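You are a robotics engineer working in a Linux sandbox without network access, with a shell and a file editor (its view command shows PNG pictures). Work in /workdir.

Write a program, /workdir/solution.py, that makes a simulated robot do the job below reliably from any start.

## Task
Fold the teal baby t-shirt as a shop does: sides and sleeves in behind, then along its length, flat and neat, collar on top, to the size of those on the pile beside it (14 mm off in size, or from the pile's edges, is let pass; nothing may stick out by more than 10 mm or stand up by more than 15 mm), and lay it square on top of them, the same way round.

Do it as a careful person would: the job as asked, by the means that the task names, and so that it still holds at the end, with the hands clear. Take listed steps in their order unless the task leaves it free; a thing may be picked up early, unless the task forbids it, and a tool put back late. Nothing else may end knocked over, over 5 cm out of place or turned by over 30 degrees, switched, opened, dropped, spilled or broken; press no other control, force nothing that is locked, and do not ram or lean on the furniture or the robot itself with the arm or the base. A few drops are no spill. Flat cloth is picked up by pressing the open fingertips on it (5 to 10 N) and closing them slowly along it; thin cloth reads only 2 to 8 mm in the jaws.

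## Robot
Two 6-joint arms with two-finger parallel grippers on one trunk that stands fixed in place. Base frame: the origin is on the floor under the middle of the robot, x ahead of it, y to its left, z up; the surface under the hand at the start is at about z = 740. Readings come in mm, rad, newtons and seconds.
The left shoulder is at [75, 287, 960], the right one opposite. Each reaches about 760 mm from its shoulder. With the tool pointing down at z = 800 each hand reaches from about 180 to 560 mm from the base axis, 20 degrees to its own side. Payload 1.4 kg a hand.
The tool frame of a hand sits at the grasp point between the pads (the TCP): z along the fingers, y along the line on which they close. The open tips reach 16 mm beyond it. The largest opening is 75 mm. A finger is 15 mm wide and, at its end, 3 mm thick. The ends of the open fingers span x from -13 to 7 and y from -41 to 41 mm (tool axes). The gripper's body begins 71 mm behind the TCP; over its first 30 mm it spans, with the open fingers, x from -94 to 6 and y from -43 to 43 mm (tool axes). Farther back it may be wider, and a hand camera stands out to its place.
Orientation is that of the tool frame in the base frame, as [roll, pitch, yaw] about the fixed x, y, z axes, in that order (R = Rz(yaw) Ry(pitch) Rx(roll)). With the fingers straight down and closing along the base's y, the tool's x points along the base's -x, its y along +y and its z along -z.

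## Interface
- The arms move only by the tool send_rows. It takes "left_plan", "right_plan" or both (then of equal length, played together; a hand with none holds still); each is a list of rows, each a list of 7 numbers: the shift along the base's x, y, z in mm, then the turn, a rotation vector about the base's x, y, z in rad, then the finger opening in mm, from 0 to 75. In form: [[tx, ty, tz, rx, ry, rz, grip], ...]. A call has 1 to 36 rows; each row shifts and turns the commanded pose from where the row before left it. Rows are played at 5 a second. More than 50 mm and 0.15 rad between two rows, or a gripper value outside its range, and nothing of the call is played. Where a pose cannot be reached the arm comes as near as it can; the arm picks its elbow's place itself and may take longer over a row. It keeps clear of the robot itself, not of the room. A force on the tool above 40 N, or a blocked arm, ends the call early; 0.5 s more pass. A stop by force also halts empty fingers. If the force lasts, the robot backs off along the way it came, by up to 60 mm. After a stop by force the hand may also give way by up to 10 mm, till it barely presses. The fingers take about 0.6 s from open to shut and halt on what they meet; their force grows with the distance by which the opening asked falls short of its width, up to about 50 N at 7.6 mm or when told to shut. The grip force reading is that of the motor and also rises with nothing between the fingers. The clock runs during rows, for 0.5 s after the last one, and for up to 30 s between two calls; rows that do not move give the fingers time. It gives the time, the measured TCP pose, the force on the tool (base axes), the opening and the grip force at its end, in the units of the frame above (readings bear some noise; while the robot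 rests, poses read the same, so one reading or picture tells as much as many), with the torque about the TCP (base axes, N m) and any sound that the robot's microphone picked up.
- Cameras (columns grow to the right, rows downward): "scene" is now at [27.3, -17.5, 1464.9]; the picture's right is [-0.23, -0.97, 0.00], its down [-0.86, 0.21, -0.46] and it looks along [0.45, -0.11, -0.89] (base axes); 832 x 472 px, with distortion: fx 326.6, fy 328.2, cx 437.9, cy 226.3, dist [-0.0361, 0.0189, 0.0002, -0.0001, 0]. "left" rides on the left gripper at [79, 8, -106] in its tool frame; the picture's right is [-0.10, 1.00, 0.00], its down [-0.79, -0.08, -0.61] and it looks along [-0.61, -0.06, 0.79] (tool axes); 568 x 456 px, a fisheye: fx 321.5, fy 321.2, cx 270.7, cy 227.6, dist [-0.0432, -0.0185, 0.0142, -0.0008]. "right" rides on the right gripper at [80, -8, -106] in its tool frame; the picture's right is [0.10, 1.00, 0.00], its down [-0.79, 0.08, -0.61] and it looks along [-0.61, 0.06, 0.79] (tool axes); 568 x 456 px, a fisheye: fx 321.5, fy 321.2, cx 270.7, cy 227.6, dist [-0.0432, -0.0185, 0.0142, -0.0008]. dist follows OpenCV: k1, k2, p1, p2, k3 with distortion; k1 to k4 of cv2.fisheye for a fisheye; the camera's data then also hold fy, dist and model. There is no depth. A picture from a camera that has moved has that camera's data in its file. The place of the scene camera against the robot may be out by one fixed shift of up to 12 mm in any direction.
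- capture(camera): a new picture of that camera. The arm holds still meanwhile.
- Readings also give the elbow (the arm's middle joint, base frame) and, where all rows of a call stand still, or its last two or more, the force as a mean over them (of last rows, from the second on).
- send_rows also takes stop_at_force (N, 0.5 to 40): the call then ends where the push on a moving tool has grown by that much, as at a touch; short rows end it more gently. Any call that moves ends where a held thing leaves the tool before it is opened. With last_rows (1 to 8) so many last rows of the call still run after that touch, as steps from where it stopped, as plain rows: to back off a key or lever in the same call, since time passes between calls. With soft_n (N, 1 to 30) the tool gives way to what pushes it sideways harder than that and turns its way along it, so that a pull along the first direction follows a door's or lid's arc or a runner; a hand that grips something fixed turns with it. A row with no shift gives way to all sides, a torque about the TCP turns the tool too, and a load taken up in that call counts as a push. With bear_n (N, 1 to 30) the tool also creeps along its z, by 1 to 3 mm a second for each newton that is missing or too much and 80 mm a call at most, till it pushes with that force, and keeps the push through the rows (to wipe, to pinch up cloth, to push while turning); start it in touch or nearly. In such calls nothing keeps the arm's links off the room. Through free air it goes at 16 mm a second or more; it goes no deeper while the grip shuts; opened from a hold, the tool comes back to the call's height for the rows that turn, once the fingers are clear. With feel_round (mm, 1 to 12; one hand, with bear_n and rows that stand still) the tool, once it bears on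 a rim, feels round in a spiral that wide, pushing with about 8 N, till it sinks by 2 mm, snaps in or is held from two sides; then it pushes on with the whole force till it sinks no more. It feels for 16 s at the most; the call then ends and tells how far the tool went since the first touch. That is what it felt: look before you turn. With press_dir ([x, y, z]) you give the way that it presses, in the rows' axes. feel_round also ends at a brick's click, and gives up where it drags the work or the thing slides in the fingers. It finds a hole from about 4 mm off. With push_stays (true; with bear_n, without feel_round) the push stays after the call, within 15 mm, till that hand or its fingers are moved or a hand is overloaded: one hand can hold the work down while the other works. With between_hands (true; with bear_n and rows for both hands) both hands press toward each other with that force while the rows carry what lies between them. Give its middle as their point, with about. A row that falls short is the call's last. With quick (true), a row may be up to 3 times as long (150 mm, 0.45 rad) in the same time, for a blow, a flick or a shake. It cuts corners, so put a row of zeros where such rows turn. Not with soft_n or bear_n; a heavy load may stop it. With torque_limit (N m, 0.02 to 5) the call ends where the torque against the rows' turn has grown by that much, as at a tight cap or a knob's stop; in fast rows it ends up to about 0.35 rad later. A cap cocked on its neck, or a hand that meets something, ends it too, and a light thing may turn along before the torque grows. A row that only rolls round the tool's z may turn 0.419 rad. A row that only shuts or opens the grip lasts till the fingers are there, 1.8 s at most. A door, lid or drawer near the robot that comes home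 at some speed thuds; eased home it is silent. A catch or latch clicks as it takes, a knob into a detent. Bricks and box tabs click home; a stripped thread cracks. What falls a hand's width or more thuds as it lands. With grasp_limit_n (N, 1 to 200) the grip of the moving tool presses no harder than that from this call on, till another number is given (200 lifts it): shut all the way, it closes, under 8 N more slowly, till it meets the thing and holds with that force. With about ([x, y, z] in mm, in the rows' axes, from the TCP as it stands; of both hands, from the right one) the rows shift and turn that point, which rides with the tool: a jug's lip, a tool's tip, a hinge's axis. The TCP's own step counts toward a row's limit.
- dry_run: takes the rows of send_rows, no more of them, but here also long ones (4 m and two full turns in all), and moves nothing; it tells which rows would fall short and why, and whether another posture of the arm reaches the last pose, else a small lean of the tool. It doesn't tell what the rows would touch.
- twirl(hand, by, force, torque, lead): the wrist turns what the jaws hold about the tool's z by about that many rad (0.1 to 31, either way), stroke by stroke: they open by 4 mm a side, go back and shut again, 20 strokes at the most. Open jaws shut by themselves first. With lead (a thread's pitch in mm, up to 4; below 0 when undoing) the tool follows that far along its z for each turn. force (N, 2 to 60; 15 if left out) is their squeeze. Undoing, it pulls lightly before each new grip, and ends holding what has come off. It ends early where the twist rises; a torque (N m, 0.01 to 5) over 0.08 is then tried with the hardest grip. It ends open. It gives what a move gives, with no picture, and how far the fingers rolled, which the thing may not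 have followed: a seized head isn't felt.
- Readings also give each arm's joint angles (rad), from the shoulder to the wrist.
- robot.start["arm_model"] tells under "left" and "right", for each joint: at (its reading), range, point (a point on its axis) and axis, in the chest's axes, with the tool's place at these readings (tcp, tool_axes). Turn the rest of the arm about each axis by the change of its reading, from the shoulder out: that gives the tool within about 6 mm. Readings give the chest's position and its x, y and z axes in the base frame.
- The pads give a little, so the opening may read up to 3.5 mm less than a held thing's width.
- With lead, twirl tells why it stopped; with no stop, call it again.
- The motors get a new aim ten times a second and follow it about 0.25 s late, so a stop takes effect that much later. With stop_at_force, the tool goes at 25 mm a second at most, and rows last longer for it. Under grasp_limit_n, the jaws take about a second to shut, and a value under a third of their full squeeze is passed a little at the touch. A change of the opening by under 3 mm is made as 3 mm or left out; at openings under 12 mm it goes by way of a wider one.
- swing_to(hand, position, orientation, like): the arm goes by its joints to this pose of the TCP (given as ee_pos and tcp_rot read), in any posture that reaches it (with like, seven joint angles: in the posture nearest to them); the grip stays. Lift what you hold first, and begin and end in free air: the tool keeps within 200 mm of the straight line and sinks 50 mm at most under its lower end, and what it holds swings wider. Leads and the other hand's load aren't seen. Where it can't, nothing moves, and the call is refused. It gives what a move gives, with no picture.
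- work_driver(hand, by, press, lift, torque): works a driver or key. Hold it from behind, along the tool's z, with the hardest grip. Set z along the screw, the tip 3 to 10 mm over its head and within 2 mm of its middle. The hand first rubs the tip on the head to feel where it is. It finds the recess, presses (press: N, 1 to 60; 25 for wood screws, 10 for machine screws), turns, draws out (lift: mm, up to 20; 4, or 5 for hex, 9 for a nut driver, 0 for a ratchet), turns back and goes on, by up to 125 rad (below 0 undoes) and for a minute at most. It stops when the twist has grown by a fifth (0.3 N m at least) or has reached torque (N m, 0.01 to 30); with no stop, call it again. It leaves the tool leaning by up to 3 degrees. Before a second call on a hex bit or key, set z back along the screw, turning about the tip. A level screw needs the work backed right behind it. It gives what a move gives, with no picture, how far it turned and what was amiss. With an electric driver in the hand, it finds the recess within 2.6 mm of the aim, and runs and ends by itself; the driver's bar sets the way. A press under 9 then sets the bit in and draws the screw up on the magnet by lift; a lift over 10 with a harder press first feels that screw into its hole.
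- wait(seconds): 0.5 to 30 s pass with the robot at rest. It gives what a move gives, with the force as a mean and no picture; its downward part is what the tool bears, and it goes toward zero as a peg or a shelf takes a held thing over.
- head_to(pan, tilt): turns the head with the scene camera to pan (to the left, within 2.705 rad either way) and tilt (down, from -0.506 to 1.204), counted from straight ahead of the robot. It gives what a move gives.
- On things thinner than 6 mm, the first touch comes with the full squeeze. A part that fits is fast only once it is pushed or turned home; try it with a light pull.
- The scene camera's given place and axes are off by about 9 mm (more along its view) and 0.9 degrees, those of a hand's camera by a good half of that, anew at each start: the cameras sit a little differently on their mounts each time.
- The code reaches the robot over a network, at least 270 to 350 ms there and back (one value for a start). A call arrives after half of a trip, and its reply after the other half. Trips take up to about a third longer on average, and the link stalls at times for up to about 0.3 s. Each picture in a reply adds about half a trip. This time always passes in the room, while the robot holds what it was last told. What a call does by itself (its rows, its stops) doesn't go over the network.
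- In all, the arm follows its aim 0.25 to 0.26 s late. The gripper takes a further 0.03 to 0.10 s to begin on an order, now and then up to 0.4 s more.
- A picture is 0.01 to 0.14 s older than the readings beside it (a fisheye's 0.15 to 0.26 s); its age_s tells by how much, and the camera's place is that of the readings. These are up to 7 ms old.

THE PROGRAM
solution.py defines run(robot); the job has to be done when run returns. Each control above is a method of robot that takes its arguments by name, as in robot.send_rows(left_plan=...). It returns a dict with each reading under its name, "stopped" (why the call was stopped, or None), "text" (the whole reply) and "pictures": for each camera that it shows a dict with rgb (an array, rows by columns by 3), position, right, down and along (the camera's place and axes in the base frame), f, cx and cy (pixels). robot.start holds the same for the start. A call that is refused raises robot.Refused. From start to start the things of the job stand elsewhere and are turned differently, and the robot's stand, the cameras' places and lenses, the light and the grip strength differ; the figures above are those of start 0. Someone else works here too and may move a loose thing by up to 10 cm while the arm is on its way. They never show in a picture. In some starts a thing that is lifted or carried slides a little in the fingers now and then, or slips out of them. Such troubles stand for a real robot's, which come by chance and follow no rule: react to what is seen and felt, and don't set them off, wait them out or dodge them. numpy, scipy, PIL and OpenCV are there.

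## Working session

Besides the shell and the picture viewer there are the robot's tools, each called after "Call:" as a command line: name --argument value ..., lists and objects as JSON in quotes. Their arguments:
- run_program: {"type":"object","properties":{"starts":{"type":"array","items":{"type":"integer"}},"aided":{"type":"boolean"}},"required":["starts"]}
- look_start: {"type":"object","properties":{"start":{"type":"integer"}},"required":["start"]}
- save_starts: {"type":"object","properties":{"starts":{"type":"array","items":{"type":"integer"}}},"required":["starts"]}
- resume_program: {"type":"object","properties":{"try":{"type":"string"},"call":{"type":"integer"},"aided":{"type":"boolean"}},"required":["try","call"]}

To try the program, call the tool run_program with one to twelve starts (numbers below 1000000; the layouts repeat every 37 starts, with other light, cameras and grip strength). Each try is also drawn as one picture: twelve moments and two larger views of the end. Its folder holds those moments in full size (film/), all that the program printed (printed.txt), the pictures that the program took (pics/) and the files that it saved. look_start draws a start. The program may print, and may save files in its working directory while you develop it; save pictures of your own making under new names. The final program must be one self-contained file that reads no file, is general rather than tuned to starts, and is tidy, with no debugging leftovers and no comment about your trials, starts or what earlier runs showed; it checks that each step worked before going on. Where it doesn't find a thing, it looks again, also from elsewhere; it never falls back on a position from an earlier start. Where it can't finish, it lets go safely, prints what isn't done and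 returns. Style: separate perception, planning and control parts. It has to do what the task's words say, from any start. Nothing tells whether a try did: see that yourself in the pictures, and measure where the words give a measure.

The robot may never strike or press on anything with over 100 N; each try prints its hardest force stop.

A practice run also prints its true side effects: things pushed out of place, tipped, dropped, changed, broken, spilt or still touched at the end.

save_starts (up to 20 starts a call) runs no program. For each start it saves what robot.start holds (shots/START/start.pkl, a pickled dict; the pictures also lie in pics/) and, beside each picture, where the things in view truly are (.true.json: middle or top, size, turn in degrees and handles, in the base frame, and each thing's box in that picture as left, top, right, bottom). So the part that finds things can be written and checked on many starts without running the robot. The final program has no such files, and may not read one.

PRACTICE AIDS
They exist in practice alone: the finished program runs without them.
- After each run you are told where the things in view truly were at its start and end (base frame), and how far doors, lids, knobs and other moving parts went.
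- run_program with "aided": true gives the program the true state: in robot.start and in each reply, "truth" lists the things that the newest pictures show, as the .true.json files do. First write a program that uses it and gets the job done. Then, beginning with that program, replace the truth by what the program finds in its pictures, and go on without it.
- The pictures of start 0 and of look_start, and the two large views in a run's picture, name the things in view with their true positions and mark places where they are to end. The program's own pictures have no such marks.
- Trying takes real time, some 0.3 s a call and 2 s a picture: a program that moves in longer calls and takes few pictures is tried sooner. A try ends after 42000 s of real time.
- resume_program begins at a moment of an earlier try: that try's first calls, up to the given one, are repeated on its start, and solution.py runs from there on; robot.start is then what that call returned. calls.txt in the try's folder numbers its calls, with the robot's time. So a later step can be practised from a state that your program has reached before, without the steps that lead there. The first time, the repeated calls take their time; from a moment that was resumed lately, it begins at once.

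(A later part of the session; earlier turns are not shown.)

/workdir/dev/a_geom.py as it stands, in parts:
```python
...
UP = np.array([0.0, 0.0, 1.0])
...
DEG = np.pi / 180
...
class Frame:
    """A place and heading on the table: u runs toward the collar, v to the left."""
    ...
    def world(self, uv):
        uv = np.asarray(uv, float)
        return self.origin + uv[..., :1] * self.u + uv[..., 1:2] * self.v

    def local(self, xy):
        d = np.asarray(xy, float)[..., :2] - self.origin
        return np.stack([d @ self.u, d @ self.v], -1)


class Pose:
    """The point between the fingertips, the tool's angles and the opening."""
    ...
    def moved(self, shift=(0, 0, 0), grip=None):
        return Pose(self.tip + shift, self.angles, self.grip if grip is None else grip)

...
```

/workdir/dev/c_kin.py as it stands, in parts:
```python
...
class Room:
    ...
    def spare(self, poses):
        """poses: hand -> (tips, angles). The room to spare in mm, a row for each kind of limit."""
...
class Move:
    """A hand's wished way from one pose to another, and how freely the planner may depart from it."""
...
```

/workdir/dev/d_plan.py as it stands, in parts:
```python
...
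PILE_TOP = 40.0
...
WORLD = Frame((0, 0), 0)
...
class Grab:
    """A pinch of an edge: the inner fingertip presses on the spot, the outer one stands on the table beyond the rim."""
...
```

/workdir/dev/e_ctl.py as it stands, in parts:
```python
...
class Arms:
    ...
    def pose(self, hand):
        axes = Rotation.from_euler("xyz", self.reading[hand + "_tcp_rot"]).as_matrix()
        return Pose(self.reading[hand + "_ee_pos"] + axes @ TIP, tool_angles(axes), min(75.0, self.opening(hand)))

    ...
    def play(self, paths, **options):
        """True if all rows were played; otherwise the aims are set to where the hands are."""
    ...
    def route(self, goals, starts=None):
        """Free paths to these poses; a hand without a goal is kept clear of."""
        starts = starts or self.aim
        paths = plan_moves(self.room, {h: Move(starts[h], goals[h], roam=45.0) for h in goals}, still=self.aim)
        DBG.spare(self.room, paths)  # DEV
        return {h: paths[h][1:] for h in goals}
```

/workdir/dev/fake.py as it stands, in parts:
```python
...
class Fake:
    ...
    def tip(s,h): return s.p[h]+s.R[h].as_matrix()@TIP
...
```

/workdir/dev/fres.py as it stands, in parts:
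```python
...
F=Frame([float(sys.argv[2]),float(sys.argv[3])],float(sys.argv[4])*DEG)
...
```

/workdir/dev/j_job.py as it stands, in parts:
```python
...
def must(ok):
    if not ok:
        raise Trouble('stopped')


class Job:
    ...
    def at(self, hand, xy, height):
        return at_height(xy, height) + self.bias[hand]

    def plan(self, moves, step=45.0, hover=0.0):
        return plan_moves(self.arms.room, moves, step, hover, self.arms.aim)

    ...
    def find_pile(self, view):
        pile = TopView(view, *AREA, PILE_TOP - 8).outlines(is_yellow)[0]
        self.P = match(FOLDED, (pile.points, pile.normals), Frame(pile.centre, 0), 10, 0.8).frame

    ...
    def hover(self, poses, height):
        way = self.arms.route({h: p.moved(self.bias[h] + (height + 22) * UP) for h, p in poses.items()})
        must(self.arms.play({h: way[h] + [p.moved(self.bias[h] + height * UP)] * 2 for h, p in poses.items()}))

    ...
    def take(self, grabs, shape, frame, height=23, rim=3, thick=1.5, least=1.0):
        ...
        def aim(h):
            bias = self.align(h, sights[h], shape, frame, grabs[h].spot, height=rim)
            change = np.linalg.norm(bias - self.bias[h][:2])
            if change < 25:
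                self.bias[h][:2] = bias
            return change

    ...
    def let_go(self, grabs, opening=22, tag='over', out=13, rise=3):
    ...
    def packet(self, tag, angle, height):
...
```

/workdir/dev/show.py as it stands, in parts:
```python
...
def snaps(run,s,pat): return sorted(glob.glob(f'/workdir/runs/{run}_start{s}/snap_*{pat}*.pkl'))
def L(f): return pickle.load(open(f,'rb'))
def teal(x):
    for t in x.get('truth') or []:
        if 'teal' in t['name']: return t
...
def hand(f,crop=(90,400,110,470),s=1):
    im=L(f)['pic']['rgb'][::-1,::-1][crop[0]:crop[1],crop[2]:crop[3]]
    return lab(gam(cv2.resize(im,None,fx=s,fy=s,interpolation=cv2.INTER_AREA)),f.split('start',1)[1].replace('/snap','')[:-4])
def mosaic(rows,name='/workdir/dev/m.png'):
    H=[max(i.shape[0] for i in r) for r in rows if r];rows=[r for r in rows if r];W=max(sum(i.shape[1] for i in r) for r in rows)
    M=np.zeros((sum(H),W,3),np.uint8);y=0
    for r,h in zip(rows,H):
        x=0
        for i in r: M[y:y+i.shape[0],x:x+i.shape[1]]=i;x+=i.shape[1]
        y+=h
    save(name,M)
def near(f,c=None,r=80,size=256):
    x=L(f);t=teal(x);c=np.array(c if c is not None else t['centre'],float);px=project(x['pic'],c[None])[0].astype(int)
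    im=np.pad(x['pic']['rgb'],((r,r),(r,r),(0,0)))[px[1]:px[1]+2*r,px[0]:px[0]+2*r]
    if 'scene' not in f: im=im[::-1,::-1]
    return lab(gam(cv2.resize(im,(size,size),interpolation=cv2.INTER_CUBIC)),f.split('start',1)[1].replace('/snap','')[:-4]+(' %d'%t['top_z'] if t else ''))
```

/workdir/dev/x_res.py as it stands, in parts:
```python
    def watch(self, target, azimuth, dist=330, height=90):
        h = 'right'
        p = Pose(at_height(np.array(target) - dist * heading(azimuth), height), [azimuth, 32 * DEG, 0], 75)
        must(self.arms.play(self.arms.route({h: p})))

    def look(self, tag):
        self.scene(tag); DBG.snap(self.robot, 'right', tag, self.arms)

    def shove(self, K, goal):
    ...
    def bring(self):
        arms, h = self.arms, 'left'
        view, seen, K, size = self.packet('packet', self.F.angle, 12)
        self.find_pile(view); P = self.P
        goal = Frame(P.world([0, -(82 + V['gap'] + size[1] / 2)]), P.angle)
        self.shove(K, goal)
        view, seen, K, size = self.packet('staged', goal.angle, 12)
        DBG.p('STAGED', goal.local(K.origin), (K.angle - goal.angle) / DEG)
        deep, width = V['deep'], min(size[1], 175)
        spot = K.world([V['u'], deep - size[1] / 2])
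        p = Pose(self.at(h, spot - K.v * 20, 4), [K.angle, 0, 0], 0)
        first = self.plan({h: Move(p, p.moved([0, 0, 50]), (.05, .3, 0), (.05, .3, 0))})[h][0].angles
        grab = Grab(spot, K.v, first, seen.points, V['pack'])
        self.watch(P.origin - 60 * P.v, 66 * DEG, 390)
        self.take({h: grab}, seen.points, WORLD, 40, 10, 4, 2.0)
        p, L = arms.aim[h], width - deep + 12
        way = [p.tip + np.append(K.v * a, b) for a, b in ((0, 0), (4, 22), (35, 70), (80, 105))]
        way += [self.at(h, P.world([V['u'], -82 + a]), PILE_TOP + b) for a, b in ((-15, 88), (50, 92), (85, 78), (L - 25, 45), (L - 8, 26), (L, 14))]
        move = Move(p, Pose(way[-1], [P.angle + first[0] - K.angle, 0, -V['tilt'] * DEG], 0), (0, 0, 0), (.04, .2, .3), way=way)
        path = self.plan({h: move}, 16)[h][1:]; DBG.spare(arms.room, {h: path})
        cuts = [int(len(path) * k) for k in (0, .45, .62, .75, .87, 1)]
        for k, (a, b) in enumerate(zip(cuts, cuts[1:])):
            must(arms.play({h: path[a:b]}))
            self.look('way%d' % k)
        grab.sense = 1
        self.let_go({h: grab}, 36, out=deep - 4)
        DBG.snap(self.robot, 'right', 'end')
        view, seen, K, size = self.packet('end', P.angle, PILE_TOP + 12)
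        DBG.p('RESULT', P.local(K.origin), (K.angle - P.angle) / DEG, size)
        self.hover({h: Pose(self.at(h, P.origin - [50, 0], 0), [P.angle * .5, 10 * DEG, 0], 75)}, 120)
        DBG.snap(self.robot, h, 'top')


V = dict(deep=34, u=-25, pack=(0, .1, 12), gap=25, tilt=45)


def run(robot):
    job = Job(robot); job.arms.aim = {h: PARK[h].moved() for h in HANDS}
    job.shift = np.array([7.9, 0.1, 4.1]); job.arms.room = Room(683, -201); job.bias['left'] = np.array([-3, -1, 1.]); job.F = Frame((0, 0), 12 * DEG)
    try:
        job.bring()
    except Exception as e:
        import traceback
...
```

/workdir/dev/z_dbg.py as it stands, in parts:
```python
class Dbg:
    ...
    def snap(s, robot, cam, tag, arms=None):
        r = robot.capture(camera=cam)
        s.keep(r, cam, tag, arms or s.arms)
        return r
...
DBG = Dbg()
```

```bash
cd /workdir/dev; cat j_job.py; cat show.py t.py mk.sh fres.py lib.py
```

```text
AREA = (100, -420), (880, 650)
DOWN = dict(bear_n=6, press_dir=[0, 0, -1])


def must(ok):
    if not ok:
        raise Trouble('stopped')


class Job:
    def __init__(self, robot):
        self.robot, self.arms = robot, Arms(robot)
        self.bias = {h: np.array([0, 0, 1.0]) for h in HANDS}
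        self.offsets = {h: [] for h in HANDS}
        self.shift = np.zeros(3)

    def at(self, hand, xy, height):
        return at_height(xy, height) + self.bias[hand]

    def plan(self, moves, step=45.0, hover=0.0):
        return plan_moves(self.arms.room, moves, step, hover, self.arms.aim)

    def scene(self, tag):
        r = DBG.snap(self.robot, 'scene', tag, self.arms); DBG.truth(r, tag)
        view = View(r['pictures']['scene'])
        view.place += self.shift
        return view

    def shirt(self, tag, height=3):
        return TopView(self.scene(tag), *AREA, height).outlines(is_teal)[0]

    def survey(self):
        arms = self.arms
        self.robot.head_to(pan=0.2, tilt=1.05)
        arms.room = Room(900, -600)
        must(arms.play(arms.route(PARK)))
        view = self.scene('start')
        shirt = TopView(view, *AREA, 3).outlines(is_teal)[0]
        fit = match(SHIRT, shirt.rim(), Frame(shirt.centre - [178, 0], 0), 30, 0.6, 0.2)
        self.shift[2] = (fit.scale - 1) * (view.place[2] - TABLE_Z)
        view.place += self.shift
        top = TopView(view, *AREA, 3)
        shirt = top.outlines(is_teal)[0]
        F = match(SHIRT, shirt.rim(), Frame(shirt.centre - 178 * fit.frame.u, fit.frame.angle), 20, 0.1).frame
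        edges = np.array(table_edges(top, shirt.centre))
        arms.room = Room(edges[0] - 25, edges[1])
        spot = F.world([205, 150])
        pose = Pose(at_height(spot, 0), [F.angle + 10 * DEG, -10 * DEG, 0], 40)
        pose = self.plan({'left': Move(pose.moved(25 * UP), pose.moved(60 * UP), (.2, .3, 0), (.2, .3, 0))})['left'][0].moved(-25 * UP)
        self.hover({'left': pose}, 30)
        self.shift[:2] = self.align('left', self.hand_view('left', 'first'), SHIRT, F, spot)
        self.F = Frame(F.origin + self.shift[:2], F.angle)
        arms.room = Room(*(edges + self.shift[:2]))
        view.place[:2] += self.shift[:2]
        self.find_pile(view)
        DBG.p('shift', self.shift, 'F', self.F.origin, self.F.angle / DEG, 'edges', edges, 'pile', self.P.origin, self.P.angle / DEG)

    def find_pile(self, view):
        pile = TopView(view, *AREA, PILE_TOP - 8).outlines(is_yellow)[0]
        self.P = match(FOLDED, (pile.points, pile.normals), Frame(pile.centre, 0), 10, 0.8).frame

    def hand_view(self, hand, tag):
        r = DBG.snap(self.robot, hand, tag, self.arms)
        view, pose = View(r['pictures'][hand]), self.arms.pose(hand)
        offset = view.fingertip_offset(pose)
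        DBG.p('   offset', hand, offset)
        if offset is not None:
            self.offsets[hand].append(offset)
        if self.offsets[hand]:
            view.place += np.median(self.offsets[hand], 0) @ view.axes[:2]
        return view, pose

    def align(self, hand, sight, shape, frame, spot, colour=is_teal, height=3):
        view, pose = sight
        top = TopView(view, pose.tip[:2] - 140, pose.tip[:2] + 140, height + self.bias[hand][2])
        seen = top.outlines(colour)[0]
        if colour is is_yellow:
            seen.clear[:] = top.colour(seen.points + 6 * seen.normals)[:, 0] > 0.55 * np.median(top.colour(seen.points - 6 * seen.normals)[:, 0])
        fit = match(shape, seen.rim(pose.tip[:2], 115), Frame(frame.origin + self.bias[hand][:2], frame.angle), 45, 0.1, 0.03)
        bias = fit.frame.world(frame.local(spot)) - spot
        DBG.p('   align', hand, bias, 'turn', (fit.frame.angle - frame.angle) / DEG, 'share', round(fit.share * 100), 'scale', round(fit.scale * 100), 'z', self.bias[hand][2])
        return bias

    def hover(self, poses, height):
        way = self.arms.route({h: p.moved(self.bias[h] + (height + 22) * UP) for h, p in poses.items()})
        must(self.arms.play({h: way[h] + [p.moved(self.bias[h] + height * UP)] * 2 for h, p in poses.items()}))

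    def touch(self, hand):
        arms = self.arms
        p = arms.aim[hand]
        for _ in range(2):
            arms.play({hand: line(arms.aim[hand], p.moved([0, 0, -29]), 1.5)}, stop_at_force=12)
            if p.tip[2] - arms.aim[hand].tip[2] > 3:
                break
        return arms.pose(hand).tip[2]

    def take(self, grabs, shape, frame, height=23, rim=3, thick=1.5, least=1.0):
        arms = self.arms
        first = {h: g.closing()[0].moved(thick * UP) for h, g in grabs.items()}
        self.hover(first, height - thick)
        sights = {h: self.hand_view(h, 'hover') for h in grabs}

        def aim(h):
            bias = self.align(h, sights[h], shape, frame, grabs[h].spot, height=rim)
            change = np.linalg.norm(bias - self.bias[h][:2])
            if change < 25:
                self.bias[h][:2] = bias
            return change

        for h in grabs:
            aim(h)
        must(arms.play({h: [p.moved(self.bias[h] + z * UP) for z in (height - thick - 2, height - thick - 6, 9)] for h, p in first.items()}))
        todo = dict(grabs)
        for again in range(3):
            for h in todo:
                self.bias[h][2] = self.touch(h) - first[h].tip[2]
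            again_at = {h: [arms.aim[h].moved(7 * UP)] + [first[h].moved(self.bias[h] + z * UP) for z in (7, 4, 1)] for h in todo if not again and 3 < aim(h) < 25}
            if again_at:
                must(arms.play(again_at))
            paths = {}
            for h, g in todo.items():
                c = [p.moved(self.bias[h] + thick * UP) for p in g.closing()]
                paths[h] = c[:1] * 4 + c[1:] + [c[-1].moved(0.3 * g.inward)]
            ok = arms.play(paths, **DOWN)
            for h in todo:
                z = arms.pose(h).tip[2]
                self.bias[h][2] = z - TABLE_Z - thick
                if ok:
                    arms.aim[h].tip[2] = z - 6
                DBG.snap(self.robot, h, 'shut')
                DBG.p('PINCH', h, again, ok, arms.opening(h), 'yaw', round(grabs[h].yaw / DEG), 'lean', round(grabs[h].lean / DEG), 'open', grabs[h].opening)
            todo = {h: g for h, g in todo.items() if not least <= arms.opening(h) < 18}
            if again == 2 or not todo:
                break
            paths = {}
            for h, g in todo.items():
                paths[h] = [arms.aim[h].moved(9 * UP, 12)]
                g.tilt -= 4
                g.spot += 3 * g.inward[:2]
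                first[h] = g.closing()[0].moved(thick * UP)
                paths[h] += [first[h].moved(self.bias[h] + z * UP) for z in (16, 16, 9)]
            must(arms.play(paths))

    def let_go(self, grabs, opening=22, tag='over', out=13, rise=3):
        first, moves = {}, {}
        for h, g in grabs.items():
            DBG.snap(self.robot, h, tag)
            Q = self.arms.aim[h]
            y = g.sense * Q.axes[:, 1]
            d = unit(y * [1, 1, 0])
            first[h] = [Q.moved(-y * (a - 4) / 2 + d * b, a) for a, b in ((opening * .55, opening * .18), (opening, opening * .4))]
            way = [first[h][-1].tip + d * a + b * UP for a, b in ((0, 0), (out * .75, rise), (out, rise + 11), (out - 6, 42))]
            moves[h] = Move(first[h][-1], Pose(way[-1], Q.angles * [1, 1, .7], opening), (0, 0, 0), (.1, .3, .5), way=way)
        away = self.plan(moves, 14); DBG.spare(self.arms.room, away)
        way = self.arms.route({h: PARK[h] for h in grabs}, {h: away[h][-1] for h in grabs})
        if not self.arms.play({h: first[h] + away[h][1:] + way[h] for h in grabs}):
            must(self.arms.play(self.arms.route({h: PARK[h] for h in grabs})))

    def slide(self):
        arms, F, h = self.arms, self.F, 'left'
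        body, pile = F.world(SHIRT), self.P.world(FOLDED)
        most = max(arms.room.far - 30 - body[:, 0].max(), 0)
        least = np.clip(222 - F.world([[0, 70], [0, -70]])[:, 0].min(), 0, most)

        def strain(shift):
            total = 0
            for side in HANDS:
                moves = side_moves(side, Frame(F.origin + shift, F.angle), V['crease'], self.bias)
                paths = plan_moves(arms.room, moves, 45, 40)
                total += sum((((paths[k][0].angles - moves[k].start.angles) * [1, .7, 1] / DEG) ** 2).sum() for k in HANDS)
                total += (3 * min(arms.room.least_spare(paths) - 6, 0)) ** 2
            return total ** .5 + .08 * np.linalg.norm(shift) + 8 * (np.linalg.norm(shift) >= 4)

        shifts = [(ahead, left) for ahead in {least, min(least + 35, most)} for left in (0, 25)
                  if not left or np.linalg.norm((body + [ahead, left])[:, None] - pile, axis=2).min() > 35]
        options = {shift: strain(np.array(shift)) for shift in shifts}
        shift = np.append(min(options, key=options.get), 0)
        DBG.p('slide', shift, {'%d/%d' % k: round(v) for k, v in options.items()})
        if np.linalg.norm(shift) < 4:
            return
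        middle = F.world([185, 0])
        spot = middle + unit(shift[:2]) * 125
        if abs(F.local(spot)[1]) > 110:
            spot = middle + unit(shift[:2]) * 105
        start = Pose(at_height(spot, 2), [F.angle, 0, 0], 24)
        path = self.plan({h: Move(start.moved(self.bias[h]), start.moved(self.bias[h] + shift), (.3, .4, 0), (.3, .4, 0))}, 15, 40)[h]
        start = Pose(start.tip, path[-1].angles, 24)
        self.hover({h: start}, 12)
        self.touch(h)
        p = arms.aim[h]
        if arms.play({h: [p] * 4 + line(p, p.moved(shift + 4 * unit(shift)), 10)}, bear_n=4, press_dir=[0, 0, -1]):
            arms.aim[h].tip[2] = arms.pose(h).tip[2] - 6
        up = arms.aim[h].moved([0, 0, 35])
        must(arms.play({h: [up] + arms.route({h: PARK[h]}, {h: up})[h]}))
        fit = match(SHIRT, self.shirt('slid').rim(), Frame(F.origin + shift[:2], F.angle), 50, .2)
        DBG.p('slid', fit.frame.origin - F.origin, (fit.frame.angle - F.angle) / DEG, fit.share * 100)
        self.F = fit.frame

    def refit(self, seen, k, reach):
        F = self.F
        points, normals = seen.rim()
        uv = F.local(points)
        keep = (k * uv[:, 1] < 50) & ((k > 0) | (uv[:, 0] < 20) | (uv[:, 0] > 325))
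        if k < 0:
            keep |= uv[:, 1] > 50
            shape = np.vstack([self.side_line, SHIRT[4:][SHIRT[4:, 1] < 60]])
        return match(SHIRT if k > 0 else shape, (points[keep], normals[keep]), F, reach, .12)

    def sides(self):
        arms, crease = self.arms, np.array(V['crease'], float)
        for side in HANDS:
            F, k = self.F, SIDE[side]
            paths = self.plan(side_moves(side, F, crease, self.bias), 28, 45)
            DBG.p('side', side, 'spare', arms.room.least_spare(paths), [np.round(p[n].angles / DEG) for p in paths.values() for n in (0, -1)])
            grabs = {h: Grab(F.world(uv), -k * F.v, paths[h][0].angles, F.world(SHIRT), V['style'][h != side]) for h, (uv, yaw) in side_holds(side).items()}
            self.take(grabs, SHIRT, F)
            fit = self.refit(self.shirt('pinched'), k, 25)
            DBG.p('pinched', F.local(fit.frame.origin), F.local(fit.frame.world([350, 0])), round(fit.share * 100))
            if max(g.share for g in grabs.values()) > .3 and fit.share > .7:
                F = self.F = fit.frame
            paths = self.plan(side_moves(side, F, crease, self.bias, arms.aim), 24); DBG.spare(arms.room, paths)
            must(arms.play({h: p[1:] + p[-1:] for h, p in paths.items()}))
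            DBG.p('held', [arms.opening(h) for h in grabs])
            self.scene('held')
            self.let_go(grabs, out=V['sweep'])
            seen = self.shirt('folded', 5)
            G = self.F = self.refit(seen, k, 30).frame
            widths = self.widths(seen, G)
            DBG.p('drift', F.local(G.origin), F.local(G.world([350, 0])), 'widths', str(widths.round().tolist()))
            self.side_line = np.array([(0, widths[0, 0]), (180, widths[0, 2]), (SHOULDER_U, widths[0, 4])])
            crease += np.clip(crease - widths[0, [0, 4]], -6, 6)
        self.F = match(STRIP, seen.rim(), self.F, 20, .1).frame
        return seen

    def widths(self, seen, F):
        uv = F.local(seen.points)
        return np.array([[(k * uv[abs(uv[:, 0] - u) < 8, 1]).max(initial=0) for u in (16, 100, 180, 250, 320)] for k in (1, -1)])

    def length(self, seen):
        arms, F = self.arms, self.F
        w = np.clip(self.widths(seen, F)[:, 0], 68, 90)
        foot = V['foot']
        uv = {h: np.array([foot, SIDE[h] * (w[i] - V['hin'])]) for i, h in enumerate(HANDS)}
        wish = {h: np.array([F.angle - SIDE[h] * 90 * DEG, 30 * DEG, 0]) for h in HANDS}
        moves = {}
        for h in HANDS:
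            p = Pose(self.at(h, F.world(uv[h] - [15, 0]), 0), wish[h], 0)
            moves[h] = Move(p, p.moved([0, 0, 45]), (.12, .15, 0), (.12, .15, 0))
        paths = self.plan(moves)
        DBG.p('hem spare', arms.room.least_spare(paths), [np.round(p[0].angles / DEG) for p in paths.values()])
        grabs = {h: Grab(F.world(uv[h]), F.u, paths[h][0].angles, seen.points, V['hems']) for h in HANDS}
        self.take(grabs, seen.points, WORLD, 26, thick=3, least=2.3)
        back = np.mean([arms.aim[h].tip[0] for h in HANDS]) - 255
        span = V['hem'] - 2 * foot
        moves = {}
        for h in HANDS:
            p = arms.aim[h]; q = p.tip + np.append(-back * F.u, .41 * span)
            moves[h] = Move(p, Pose(q, wish[h], 0), (0, 0, 0), (.15, .2, .3), way=[p.tip, p.tip + [0, 0, 25], q])
        paths = self.plan(moves, 30); DBG.spare(arms.room, paths)
        must(arms.play({h: p[1:] + p[-1:] for h, p in paths.items()}))
        seen = self.shirt('drawn', 5)
        guess = Frame(F.origin - (back + 55) * F.u, F.angle)
        G = match(STRIP, seen.rim(guess.world([354, 0]), 170), guess, 50, .15).frame
        DBG.p('drawn', back, F.local(G.origin), (G.angle - F.angle) / DEG, [arms.opening(h) for h in HANDS])
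        F = self.F = G
        for h in HANDS:
            p = arms.aim[h]
            flat, goal = self.at(h, F.world(uv[h]), 0), self.at(h, F.world([V['hem'] - foot, uv[h][1]]), 24)
            last = [F.angle - SIDE[h] * 90 * DEG, 30 * DEG, -grabs[h].sense * 15 * DEG]
            moves[h] = Move(p, Pose(goal, last, 0), (0, 0, 0), (.15, .2, .4), way=fold_way(p.tip, flat, goal, .45 * span))
        paths = self.plan(moves, 32, 20); DBG.p('length spare', arms.room.least_spare(paths), [np.round(p[-1].angles / DEG) for p in paths.values()])
        must(arms.play({h: p[1:] for h, p in paths.items()}))
        self.scene('hemheld')
        self.let_go(grabs, 26, out=V['sweep'])

    def packet(self, tag, angle, height):
        view = self.scene(tag)
        seen = TopView(view, *AREA, height).outlines(is_teal)[0]
        (x, y), _, a = cv2.minAreaRect(seen.points.astype(np.float32))
        K = Frame((x, y), angle + (a * DEG - angle + np.pi / 4) % (np.pi / 2) - np.pi / 4)
        size = np.ptp(K.local(seen.points), axis=0)
        DBG.p('packet', K.origin, K.angle / DEG, size)
        return view, seen, K, size

"""show.py RUN PATTERN [starts] : mosaics of snapshots"""
import sys,glob
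from cam import *
def snaps(run,s,pat): return sorted(glob.glob(f'/workdir/runs/{run}_start{s}/snap_*{pat}*.pkl'))
def L(f): return pickle.load(open(f,'rb'))
def teal(x):
    for t in x.get('truth') or []:
        if 'teal' in t['name']: return t
def gam(im,g=.75): return (255*(im/255.)**g).astype(np.uint8)
def lab(im,t):
    im=np.ascontiguousarray(im);cv2.putText(im,t,(3,14),0,.5,(255,255,255),1,cv2.LINE_AA);return im
def top(f,w=300,h=420,res=1.2,c=None,z=745):
    x=L(f);c=c if c is not None else teal(x)['centre']
    return lab(gam(ortho(x['pic'],z,c[0]-h/2-10,c[0]+h/2-10,c[1]-w/2,c[1]+w/2,res)),f.split('start',1)[1].replace('/snap','')[:-10])
def hand(f,crop=(90,400,110,470),s=1):
    im=L(f)['pic']['rgb'][::-1,::-1][crop[0]:crop[1],crop[2]:crop[3]]
    return lab(gam(cv2.resize(im,None,fx=s,fy=s,interpolation=cv2.INTER_AREA)),f.split('start',1)[1].replace('/snap','')[:-4])
def mosaic(rows,name='/workdir/dev/m.png'):
    H=[max(i.shape[0] for i in r) for r in rows if r];rows=[r for r in rows if r];W=max(sum(i.shape[1] for i in r) for r in rows)
    M=np.zeros((sum(H),W,3),np.uint8);y=0
    for r,h in zip(rows,H):
        x=0
        for i in r: M[y:y+i.shape[0],x:x+i.shape[1]]=i;x+=i.shape[1]
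        y+=h
    save(name,M)
def near(f,c=None,r=80,size=256):
    x=L(f);t=teal(x);c=np.array(c if c is not None else t['centre'],float);px=project(x['pic'],c[None])[0].astype(int)
    im=np.pad(x['pic']['rgb'],((r,r),(r,r),(0,0)))[px[1]:px[1]+2*r,px[0]:px[0]+2*r]
    if 'scene' not in f: im=im[::-1,::-1]
    return lab(gam(cv2.resize(im,(size,size),interpolation=cv2.INTER_CUBIC)),f.split('start',1)[1].replace('/snap','')[:-4]+(' %d'%t['top_z'] if t else ''))
from lib import *
run=sys.argv[1]
fs=[f for f in snaps(run,12,'scene') if 'packet' not in f];gs=snaps(run,12,'right')
cs=[teal(L(f))['centre'] for f in fs]
mosaic([[near(f,r=85,size=290) for f in fs],[near(g,c,100,290) for g,c in zip(gs,cs)],[hand(f,(60,400,80,480),.72) for f in snaps(run,12,'left')]])
#!/bin/bash
cd /workdir/dev; cat "$@" > ../solution.py; python3 -m py_compile ../solution.py && echo built; date
"""smoke test of a resumed program on the stand-in: fres.py START x y angle [strip]"""
from fake import *
i=sys.argv[1];os.makedirs('/tmp/fk/r',exist_ok=True);os.chdir('/tmp/fk/r');os.system('rm -f snap*')
g={};exec(compile(open('/workdir/solution.py').read(),'/workdir/solution.py','exec'),g);f=Fake(int(i))
F=Frame([float(sys.argv[2]),float(sys.argv[3])],float(sys.argv[4])*DEG)
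f.c=F.world(cloud(STRIP if len(sys.argv)>5 else np.array([(-88,-79),(88,-79),(88,79),(-88,79)],float)));f.folds=2 if len(sys.argv)>5 else 3
for h in HANDS: p=g['PARK'][h];f.p[h]=p.tcp.copy();f.R[h]=Rot.from_matrix(p.axes);f.g[h]=40
f.start.update({k:v for k,v in f.out().items() if k!='pictures'});g['run'](f);print('worst',f.worst,'t',f.t);os.system('grep -v TRUE log.txt | cut -c1-170')
import os
for f in ('a_geom.py','b_see.py','c_kin.py'): exec(open('/workdir/dev/'+f).read())
from show import *
LAY={int(k):v for k,v in json.load(open('/workdir/dev/layouts.json')).items()}
np.set_printoptions(precision=1,suppress=True,linewidth=200)
def rpose(r,h):
    ax=Rotation.from_euler('xyz',r[h+'_tcp_rot']).as_matrix();return Pose(r[h+'_ee_pos']+ax@TIP,tool_angles(ax),r[h+'_opening'])
def tv_im(tv,polys=(),pts=()):
    im=np.ascontiguousarray(gam(tv.rgb.clip(0,255)))
    for p,c in polys: cv2.polylines(im,[np.round((p-tv.low)*16).astype(np.int32)],True,c,1,cv2.LINE_AA,4)
    for p,c in pts:
        for q in np.atleast_2d(p): cv2.circle(im,tuple(int(v) for v in np.round(q-tv.low)),1,c,-1)
    return np.ascontiguousarray(im.transpose(1,0,2)[::-1,::-1])
```

```bash
cd /workdir/dev; cut -c1-220 ../runs/015_start12/log.txt; ls ../runs/015_start12/*.pkl | xargs -n1 basename | tr '\n' ' '
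cat > t.py <<'E'
from lib import *
run=sys.argv[1];s=int(sys.argv[2]) if len(sys.argv)>2 else 12
fs=[f for f in snaps(run,s,'scene')];gs=snaps(run,s,'right')
ws=[f for f in fs if 'way' in f or 'end' in f]
cs=[teal(L(f))['centre'] for f in ws]
mosaic([[near(f,r=85,size=250) for f in fs[:8]],[near(g,c,100,330) for g,c in zip(gs,cs)],[hand(f,(60,400,80,480),.8) for f in snaps(run,s,'left')]])
E
python3 t.py 015
```

```text
   TRUE packet {'centre': [452, 56, 752], 'top_z': 776, 'own_corners': [[547, 54, 743], [524, 102, 747], [474, 24, 755], [457, 100, 749]], 'lies_open': 0.28, 'neck': [536, 67, 742]}
   TRUE pile [349.0, 367.0, 770.0] -68.0
packet [464.3  56.3] 14.6 [176.3 158.2]
 t120.4 w65 n16 |l tip [456 58 754] err [-4.8 3.2 1.5] r[-1 1 0] F [-3 0 2] op 55.6 
 t125.2 w159 n21 bear_n,press_dir |l tip [410 184 749] err [-3.4 -8.2 1.9] r[-4 1 1] F [ 2 -4 10] op 55.4 
 t128.6 w197 n11 |l tip [261 422 965] err [-3.5 2.5 -0.5] r[-1 0 0] F [ 1 1 -2] op 39.7 
   TRUE staged {'centre': [406, 177, 751], 'top_z': 773, 'own_corners': [[500, 189, 743], [470, 230, 747], [435, 143, 749], [404, 221, 749]], 'lies_open': 0.28, 'neck': [487, 201, 742]}
   TRUE pile [349.0, 367.0, 770.0] -68.0
packet [416.1 178.2] 25.1 [174.3 163.6]
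STAGED [ -6.2 -13.4] 2.4
 t132.4 w207 n12 |r tip [222 -42 835] err [12.4 4.5 5.1] r[-0 -3 -1] F [-2 -2 2] op 74.8 
 t135.7 w214 n13 |l tip [417 108 781] err [-2.3 3.9 -0.3] r[-1 0 0] F [-0 0 2] op 39.7 
   offset left [-4.1  1.4]
   align left [-1.6 -5.1] turn 1.5 share 100 scale 96 z 1.0
 t137.7 w226 n4 |l tip [417 104 755] err [-4.3 3.6 0.6] r[-1 1 0] F [0 1 3] op 39.7 
 t140.6 w273 n21 stop_at_force |l tip [416 104 749] err [-5  3.7 24.3] r[-1 1 0] F [-3 2 5] op 39.7 stopped in row 11 (left hand): the force on the tool changed by as much as was asked; the commanded pose now lies on the
      ["stopped in row 11 (left hand): the force on the tool changed by as much as was asked; the commanded pose now lies on the row's line, as far along as the tool got"]
   align left [-2.8 -5.3] turn 1.7 share 100 scale 98 z 5.3
 t143.9 w329 n13 bear_n,press_dir |l tip [413 111 746] err [-0.3 -3.3 -2.9] r[-1 1 0] F [ 3 -2 9] op 6.3 
PINCH left 0 True 6.3 yaw 25 lean 0 open 39.0
 t147.9 w394 n14 |l tip [371 219 855] err [ 1.8 0.1 -1.2] r[1 0 0] F [ 4 0 -1] op 5.7 
   TRUE way0 {'centre': [386, 224, 792], 'top_z': 865, 'own_corners': [[467, 245, 808], [462, 254, 752], [399, 230, 821], [397, 238, 749]], 'lies_open': 0.14, 'neck': [468, 242, 788]}
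   TRUE pile [349.0, 367.0, 770.0] -68.0
 t150.8 w442 n6 |l tip [346 290 871] err [ 2.2 -0.1 -1.2] r[ 1 -0 0] F [ 3 1 -1] op 5.7 
   TRUE way1 {'centre': [366, 275, 805], 'top_z': 883, 'own_corners': [[441, 333, 822], [449, 292, 768], [377, 291, 832], [380, 270, 762]], 'lies_open': 0.14, 'neck': [442, 304, 801]}
   TRUE pile [349.0, 367.0, 770.0] -68.0
 t153.5 w483 n5 |l tip [324 343 864] err [ 1.9 0.4 -0.2] r[1 0 0] F [-3 -3 -0] op 5.7 
   TRUE way2 {'centre': [353, 304, 809], 'top_z': 885, 'own_corners': [[417, 371, 806], [445, 306, 773], [362, 327, 833], [375, 283, 776]], 'lies_open': 0.19, 'neck': [426, 335, 801]}
   TRUE pile [349.0, 367.0, 770.0] -68.0
 t156.1 w531 n5 |l tip [308 379 830] err [1.4 0 0.1] r[ 1 0 -0] F [-2 -4 1] op 5.7 
   TRUE way3 {'centre': [342, 322, 797], 'top_z': 857, 'own_corners': [[416, 383, 792], [438, 308, 777], [350, 351, 812], [368, 288, 780]], 'lies_open': 0.23, 'neck': [419, 345, 795]}
   TRUE pile [346.0, 374.0, 770.0] -72.0
 t158.8 w585 n5 |l tip [297 405 798] err [ 0.9 -0.1 1.4] r[0 0 0] F [-2 -5 2] op 5.7 
   TRUE way4 {'centre': [334, 341, 792], 'top_z': 828, 'own_corners': [[412, 399, 798], [431, 321, 787], [340, 373, 797], [360, 303, 789]], 'lies_open': 0.26, 'neck': [411, 363, 795]}
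   TRUE pile [345.0, 380.0, 770.0] -74.0
 t163.7 w636 n13 |l tip [268 421 964] err [ 2.6 0.5 -0.7] r[ 0 -0 -0] F [ 0 0 -3] op 39.7 
   TRUE end {'centre': [334, 339, 791], 'top_z': 827, 'own_corners': [[412, 398, 799], [432, 321, 787], [341, 369, 796], [362, 301, 789]], 'lies_open': 0.26, 'neck': [412, 361, 795]}
   TRUE pile [345.0, 380.0, 770.0] -74.0
packet [337.7 343.2] 14.0 [180.  165.4]
RESULT [-15. -17.] -8.6 [180.  165.4]
 t167.0 w644 n7 |l tip [290 354 866] err [ 0.4 -0.2 0.9] r[ 0 -0 0] F [ 0 -1 2] op 74.5 
snap_01_packet_scene.pkl snap_02_shoved_left.pkl snap_03_staged_scene.pkl snap_04_hover_left.pkl snap_05_shut_left.pkl snap_06_way0_scene.pkl snap_07_way0_right.pkl snap_08_way1_scene.pkl snap_09_way1_right.pkl snap_10_way2_scene.pkl snap_11_way2_right.pkl snap_12_way3_scene.pkl snap_13_way3_right.pkl snap_14_way4_scene.pkl snap_15_way4_right.pkl snap_16_over_left.pkl snap_17_end_right.pkl snap_18_end_scene.pkl snap_19_top_left.pkl 
```

View /workdir/dev/m.png

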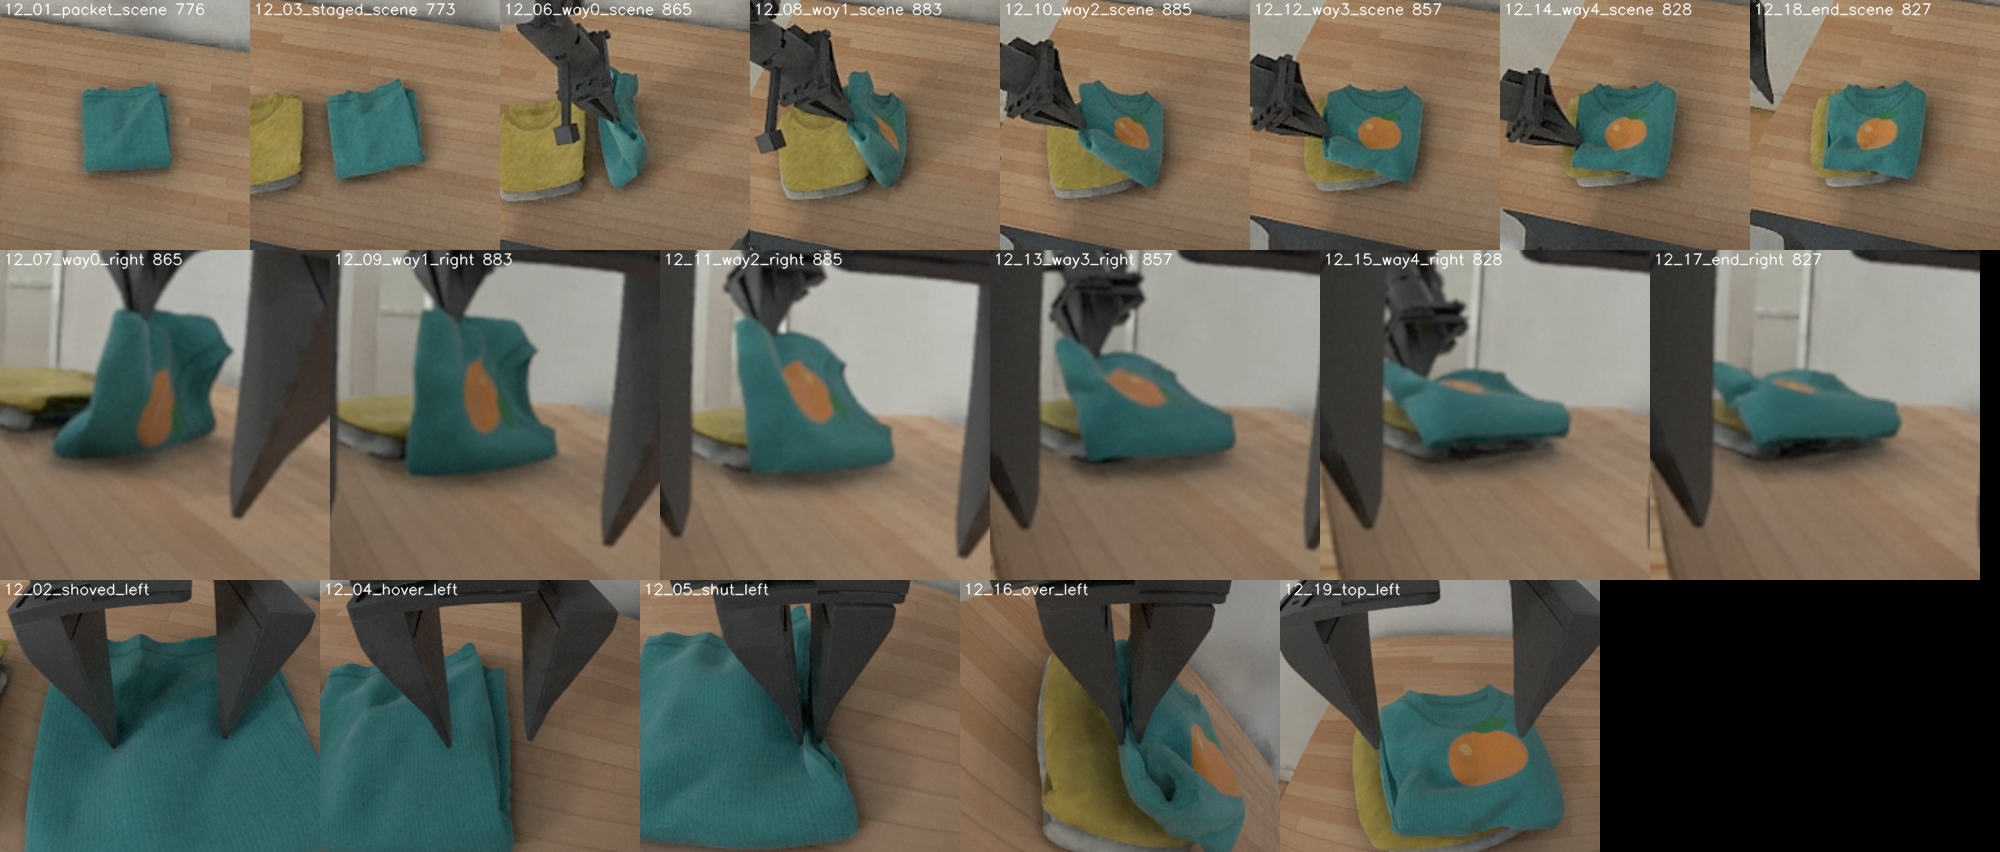

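```bash
cd /workdir/dev; tail -36 ../runs/015_start12/calls.txt | cut -c1-100 | head -14; python3 - <<'E'
s=open('x_res.py').read()
a=s.index("        view, seen, K, size = self.packet('packet'");b=s.index("V = dict")
s=s[:a]+'''        view, seen, K, size = self.packet('packet', self.F.angle, 12)
        self.find_pile(view); P = self.P
        DBG.p('pile', P.origin, P.angle / DEG)
        goal = Frame(P.world([0, -(82 + V['gap'] + size[1] / 2)]), P.angle)
        if np.linalg.norm(goal.origin - K.origin) > 25:
            self.shove(K, goal)
            view, seen, K, size = self.packet('staged', goal.angle, 12)
        DBG.p('STAGED', goal.local(K.origin), (K.angle - goal.angle) / DEG)
        deep, width = V['deep'], min(size[1], 175)
        spot = K.world([V['u'], deep - size[1] / 2])
        p = Pose(self.at(h, spot - K.v * 20, 4), [K.angle, 0, 0], 0)
        first = self.plan({h: Move(p, p.moved([0, 0, 50]), (.05, .3, 0), (.05, .3, 0))})[h][0].angles
        grab = Grab(spot, K.v, first, seen.points, V['pack'])
        self.watch(P.origin - 60 * P.v, 66 * DEG, 390)
        self.take({h: grab}, seen.points, WORLD, 40, 10, 4, 2.0)
        p = arms.aim[h]
        yaw = P.angle + first[0] - K.angle
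        def go(way, tilt, tag):
            p = arms.aim[h]
            way = [p.tip] + way
            path = self.plan({h: Move(p, Pose(way[-1], [yaw, 0, -tilt * DEG], 0), (0, 0, 0), (.03, .1, .1), way=way)}, 20)[h][1:]; DBG.spare(arms.room, {h: path})
            must(arms.play({h: path})); self.look(tag)
        on = lambda a, b: self.at(h, P.world([V['u'], -82 + a]), PILE_TOP + b)
        go([p.tip + np.append(K.v * a, b) for a, b in ((4, 22), (35, 75), (85, 120))] + [on(-20, 135), on(0, 165)], 0, 'way0')
        go([on(15, 160), on(45, 130)], 20, 'way1')
        go([on(85, 100), on(115, 65)], 40, 'way2')
        go([on(138, 35), on(150, 14)], 45, 'way3')
        grab.sense = 1
        self.let_go({h: grab}, 36, out=deep - 4)
        DBG.snap(self.robot, 'right', 'end')
        view, seen, K, size = self.packet('end', P.angle, PILE_TOP + 12)
        DBG.p('RESULT', P.local(K.origin), (K.angle - P.angle) / DEG, size)
        self.pat(K.world([-45, 35]), K.angle, 60, 60); self.look('end1')
        self.pat(K.world([-45, -35]), K.angle, 60, 60); self.look('end2')
        self.pat(K.world([-30, 55]), K.angle + 90 * DEG, 35, 60); self.look('end3')
        self.hover({h: Pose(self.at(h, P.origin - [50, 0], 0), [P.angle * .5, 10 * DEG, 0], 75)}, 120)
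        DBG.snap(self.robot, h, 'top')

    def pat(self, spot, yaw, narrow, wide):
        arms, h = self.arms, 'left'
        p = Pose(self.at(h, spot, PILE_TOP + 10), [yaw, 0, 0], narrow)
        p = self.plan({h: Move(p, p.moved([0, 0, 50]), (.1, .3, 0), (.1, .3, 0))})[h][0]
        way = arms.route({h: p.moved(55 * UP)})[h]
        must(arms.play({h: way + [p.moved(z * UP) for z in (35, 18, 6)]}))
        arms.play({h: [p] * 5 + [p.moved(grip=g) for g in np.linspace(narrow, wide, 4)]}, bear_n=6, press_dir=[0, 0, -1])
        arms.aim[h].tip[2] = arms.pose(h).tip[2] - 5
        must(arms.play({h: [arms.aim[h].moved(z * UP) for z in (30, 70)]}))


'''+s[b:]
s=s.replace("u=-25","u=-5")
open('x_res.py','w').write(s)
E
./mk.sh a_geom.py b_see.py c_kin.py d_plan.py e_ctl.py z_dbg.py j_job.py x_res.py; python3 fres.py 12 457 56 14.6 | tail -22
```

```text
60 109.6 s capture
61 115.7 s send_rows
62 116.0 s capture
63 120.4 s send_rows
64 125.2 s send_rows
65 125.6 s capture
66 128.6 s send_rows
67 128.9 s capture
68 132.4 s send_rows
69 135.7 s send_rows
70 136.0 s capture
71 137.7 s send_rows
72 140.6 s send_rows
73 143.9 s send_rows
built
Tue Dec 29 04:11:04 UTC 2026
   align left [-13.1  -1. ] turn -0.1 share 100 scale 97 z -2.0
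 t24.8 w1 n5 |l tip [428 125 742] err [ 0  0 -0.6] r[-0 0 -0] F [0 0 0] op 44.0 
 t28.2 w1 n14 bear_n,press_dir |l tip [424 143 742] err [ 0 -0 0] r[-0 0 -0] F [0 0 0] op 3.5 
PINCH left 0 True 3.5 yaw 15 lean 0 open 44.0
 t32.7 w1 n17 |l tip [371 290 943] err [0 0 0] r[-0 -0 0] F [0 0 0] op 3.5 
 t35.1 w1 n5 |l tip [355 332 908] err [0 0 0] r[-0 -0 -0] F [0 0 0] op 3.5 
 t38.0 w1 n7 |l tip [328 396 843] err [0 0 0] r[-0 -0 -0] F [0 0 0] op 3.5 
 t40.4 w1 n5 |l tip [315 429 792] err [0 0 0] r[-0 -0 -0] F [0 0 0] op 3.5 
 t44.9 w2 n13 |l tip [265 420 965] err [0 0 0] r[-0 -0 0] F [0 0 0] op 40.0 
packet [356.5 388.6] 22.3 [178.9 161.7]
RESULT [ 5.6 19.3] 0.4 [178.9 161.7]
 t47.9 w2 n8 |l tip [288 403 794] err [0 0 0] r[-0 -0 0] F [0 0 0] op 60.0 
 t50.6 w2 n10 bear_n,press_dir |l tip [288 403 742] err [ 0  0 -46] r[-0 -0 0] F [0 0 0] op 60.0 
 t51.8 w2 n3 |l tip [288 403 806] err [ 0 0 -1] r[-0 -0 0] F [0 0 0] op 60.0 
 t54.5 w2 n6 |l tip [315 338 793] err [ 0 0 -1] r[-0 -0 0] F [0 0 0] op 60.0 
 t57.1 w2 n10 bear_n,press_dir |l tip [315 338 742] err [ 0  0 -46] r[-0 -0 0] F [0 0 0] op 60.0 
 t58.4 w2 n3 |l tip [315 338 806] err [ 0 0 -1] r[-0 -0 0] F [0 0 0] op 60.0 
 t63.4 w2 n18 |l tip [295 427 793] err [ 0 0 -1] r[ 0 -0 0] F [0 0 0] op 35.0 
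 t66.1 w2 n10 bear_n,press_dir |l tip [295 427 742] err [ 0  0 -46] r[ 0 -0 0] F [0 0 0] op 60.0 
 t67.3 w2 n3 |l tip [295 427 806] err [ 0 0 -1] r[ 0 -0 0] F [0 0 0] op 60.0 
 t72.6 w2 n19 |l tip [282 367 855] err [ 0 0 -1] r[-0 -0 0] F [0 0 0] op 75.0 
worst (7, 'rFurn', 0, 0) t 72.99999999999999
```

Call:
resume_program --try "015_start12" --call 66 --aided true

```text
start 12: the program ran to its end; ended at 194 s after 42 calls; force stops 0; side effects: none; picture: runs/016_start12/film.png
truly, at the start (base frame, mm): teal baby t-shirt middle [466.0, 46.0, 742.0], its own corners (two of the hem, then the upper outer ends) [[294.0, -102.0, 742.0], [274.0, 167.0, 745.0], [537.0, 261.0, 743.0], [569.0, -156.0, 743.0]], the middle of its top edge [626.0, 58.0, 742.0], 100% lying open; folded yellow baby t-shirt middle [349.0, 367.0, 770.0], turned -68.0 degrees; folded white baby t-shirt middle [345.0, 374.0, 750.0], turned -70.0 degrees; larder left door middle [348.0, -425.0, 998.0], turned to 0.0 degrees (shut 0.0, open 98.0)
truly, at the end (base frame, mm): teal baby t-shirt middle [331.0, 352.0, 792.0], its own corners (two of the hem, then the upper outer ends) [[400.0, 424.0, 795.0], [439.0, 302.0, 764.0], [342.0, 378.0, 794.0], [350.0, 329.0, 785.0]], the middle of its top edge [406.0, 372.0, 787.0], 29% lying open; folded yellow baby t-shirt middle [349.0, 367.0, 770.0], turned -68.0 degrees; folded white baby t-shirt middle [345.0, 374.0, 750.0], turned -70.0 degrees; larder left door middle [348.0, -425.0, 998.0], turned to 0.0 degrees (shut 0.0, open 98.0)
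truly, parts that move: larder left door turns from 0 (shut) to 98 (open) degrees: 0 at the start, 0 to 0 on the way, 0 at the end
```

```bash
cd /workdir/dev; cat > lg.sh <<'E'
#!/bin/bash
# lg.sh RUN START [pattern]
grep -E "${3:-TRUE|PINCH|RESULT|STAGED|packet|pile|stopped|Error|spare}" /workdir/runs/$1_start$2/log.txt | grep -v '^      \[' | sed -E "s/'own_corners'.*'lies/'lies/; s/'//g; s/lies_open/open/" | awk '/TRUE pile/{printf " pile %s %s %s\n",$3,$4,$6;next} /TRUE/{printf "%s",$0;next} {print}' | cut -c1-170
E
chmod +x lg.sh; ./lg.sh 016 12
cat > t.py <<'E'
from lib import *
run=sys.argv[1];s=int(sys.argv[2]) if len(sys.argv)>2 else 12
fs=[f for f in snaps(run,s,'scene')];gs=snaps(run,s,'right')
ws=[f for f in fs if 'way' in f or 'end' in f]
cs=[teal(L(f))['centre'] for f in ws]
mosaic([[near(f,r=85,size=245) for f in ws[:8]],[near(g,c,100,245) for g,c in zip(gs,cs)],[hand(f,(60,400,80,480),.7) for f in snaps(run,s,'left')]])
E
python3 t.py 016
```

```text
   TRUE packet {centre: [406, 177, 751], top_z: 773, open: 0.28, neck: [487, 201, 742]} pile [349.0, 367.0, -68.0
packet [416.2 178.3] 24.8 [174.7 163. ]
pile [345.1 364.6] 22.7
STAGED [ -6.2 -10.9] 2.1
 t141.1 w229 n21 stop_at_force |l tip [439 113 749] err [-4.7 3.7 24.3] r[-1 1 0] F [-2 2 4] op 39.5 stopped in row 12 (left hand): the force on the tool changed by as mu
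PINCH left 0 True 6.7 yaw 25 lean 0 open 41.0
   TRUE way0 {centre: [368, 279, 875], top_z: 962, open: 0.1, neck: [447, 289, 876]} pile [349.0, 367.0, -68.0
   TRUE way1 {centre: [353, 307, 843], top_z: 924, open: 0.13, neck: [430, 326, 842]} pile [349.0, 367.0, -68.0
   TRUE way2 {centre: [342, 336, 812], top_z: 881, open: 0.23, neck: [411, 361, 793]} pile [349.0, 367.0, -68.0
   TRUE way3 {centre: [332, 353, 797], top_z: 837, open: 0.28, neck: [406, 372, 787]} pile [349.0, 367.0, -68.0
   TRUE end {centre: [333, 352, 797], top_z: 835, open: 0.28, neck: [407, 372, 789]} pile [349.0, 367.0, -68.0
packet [337.6 356.8] 18.8 [160.7 186.3]
RESULT [-9.9 -4.3] -3.9 [160.7 186.3]
   TRUE end1 {centre: [332, 352, 793], top_z: 821, open: 0.29, neck: [406, 371, 788]} pile [349.0, 367.0, -68.0
   TRUE end2 {centre: [331, 352, 793], top_z: 818, open: 0.29, neck: [406, 371, 788]} pile [349.0, 367.0, -68.0
   TRUE end3 {centre: [331, 352, 792], top_z: 819, open: 0.29, neck: [406, 372, 787]} pile [349.0, 367.0, -68.0
```

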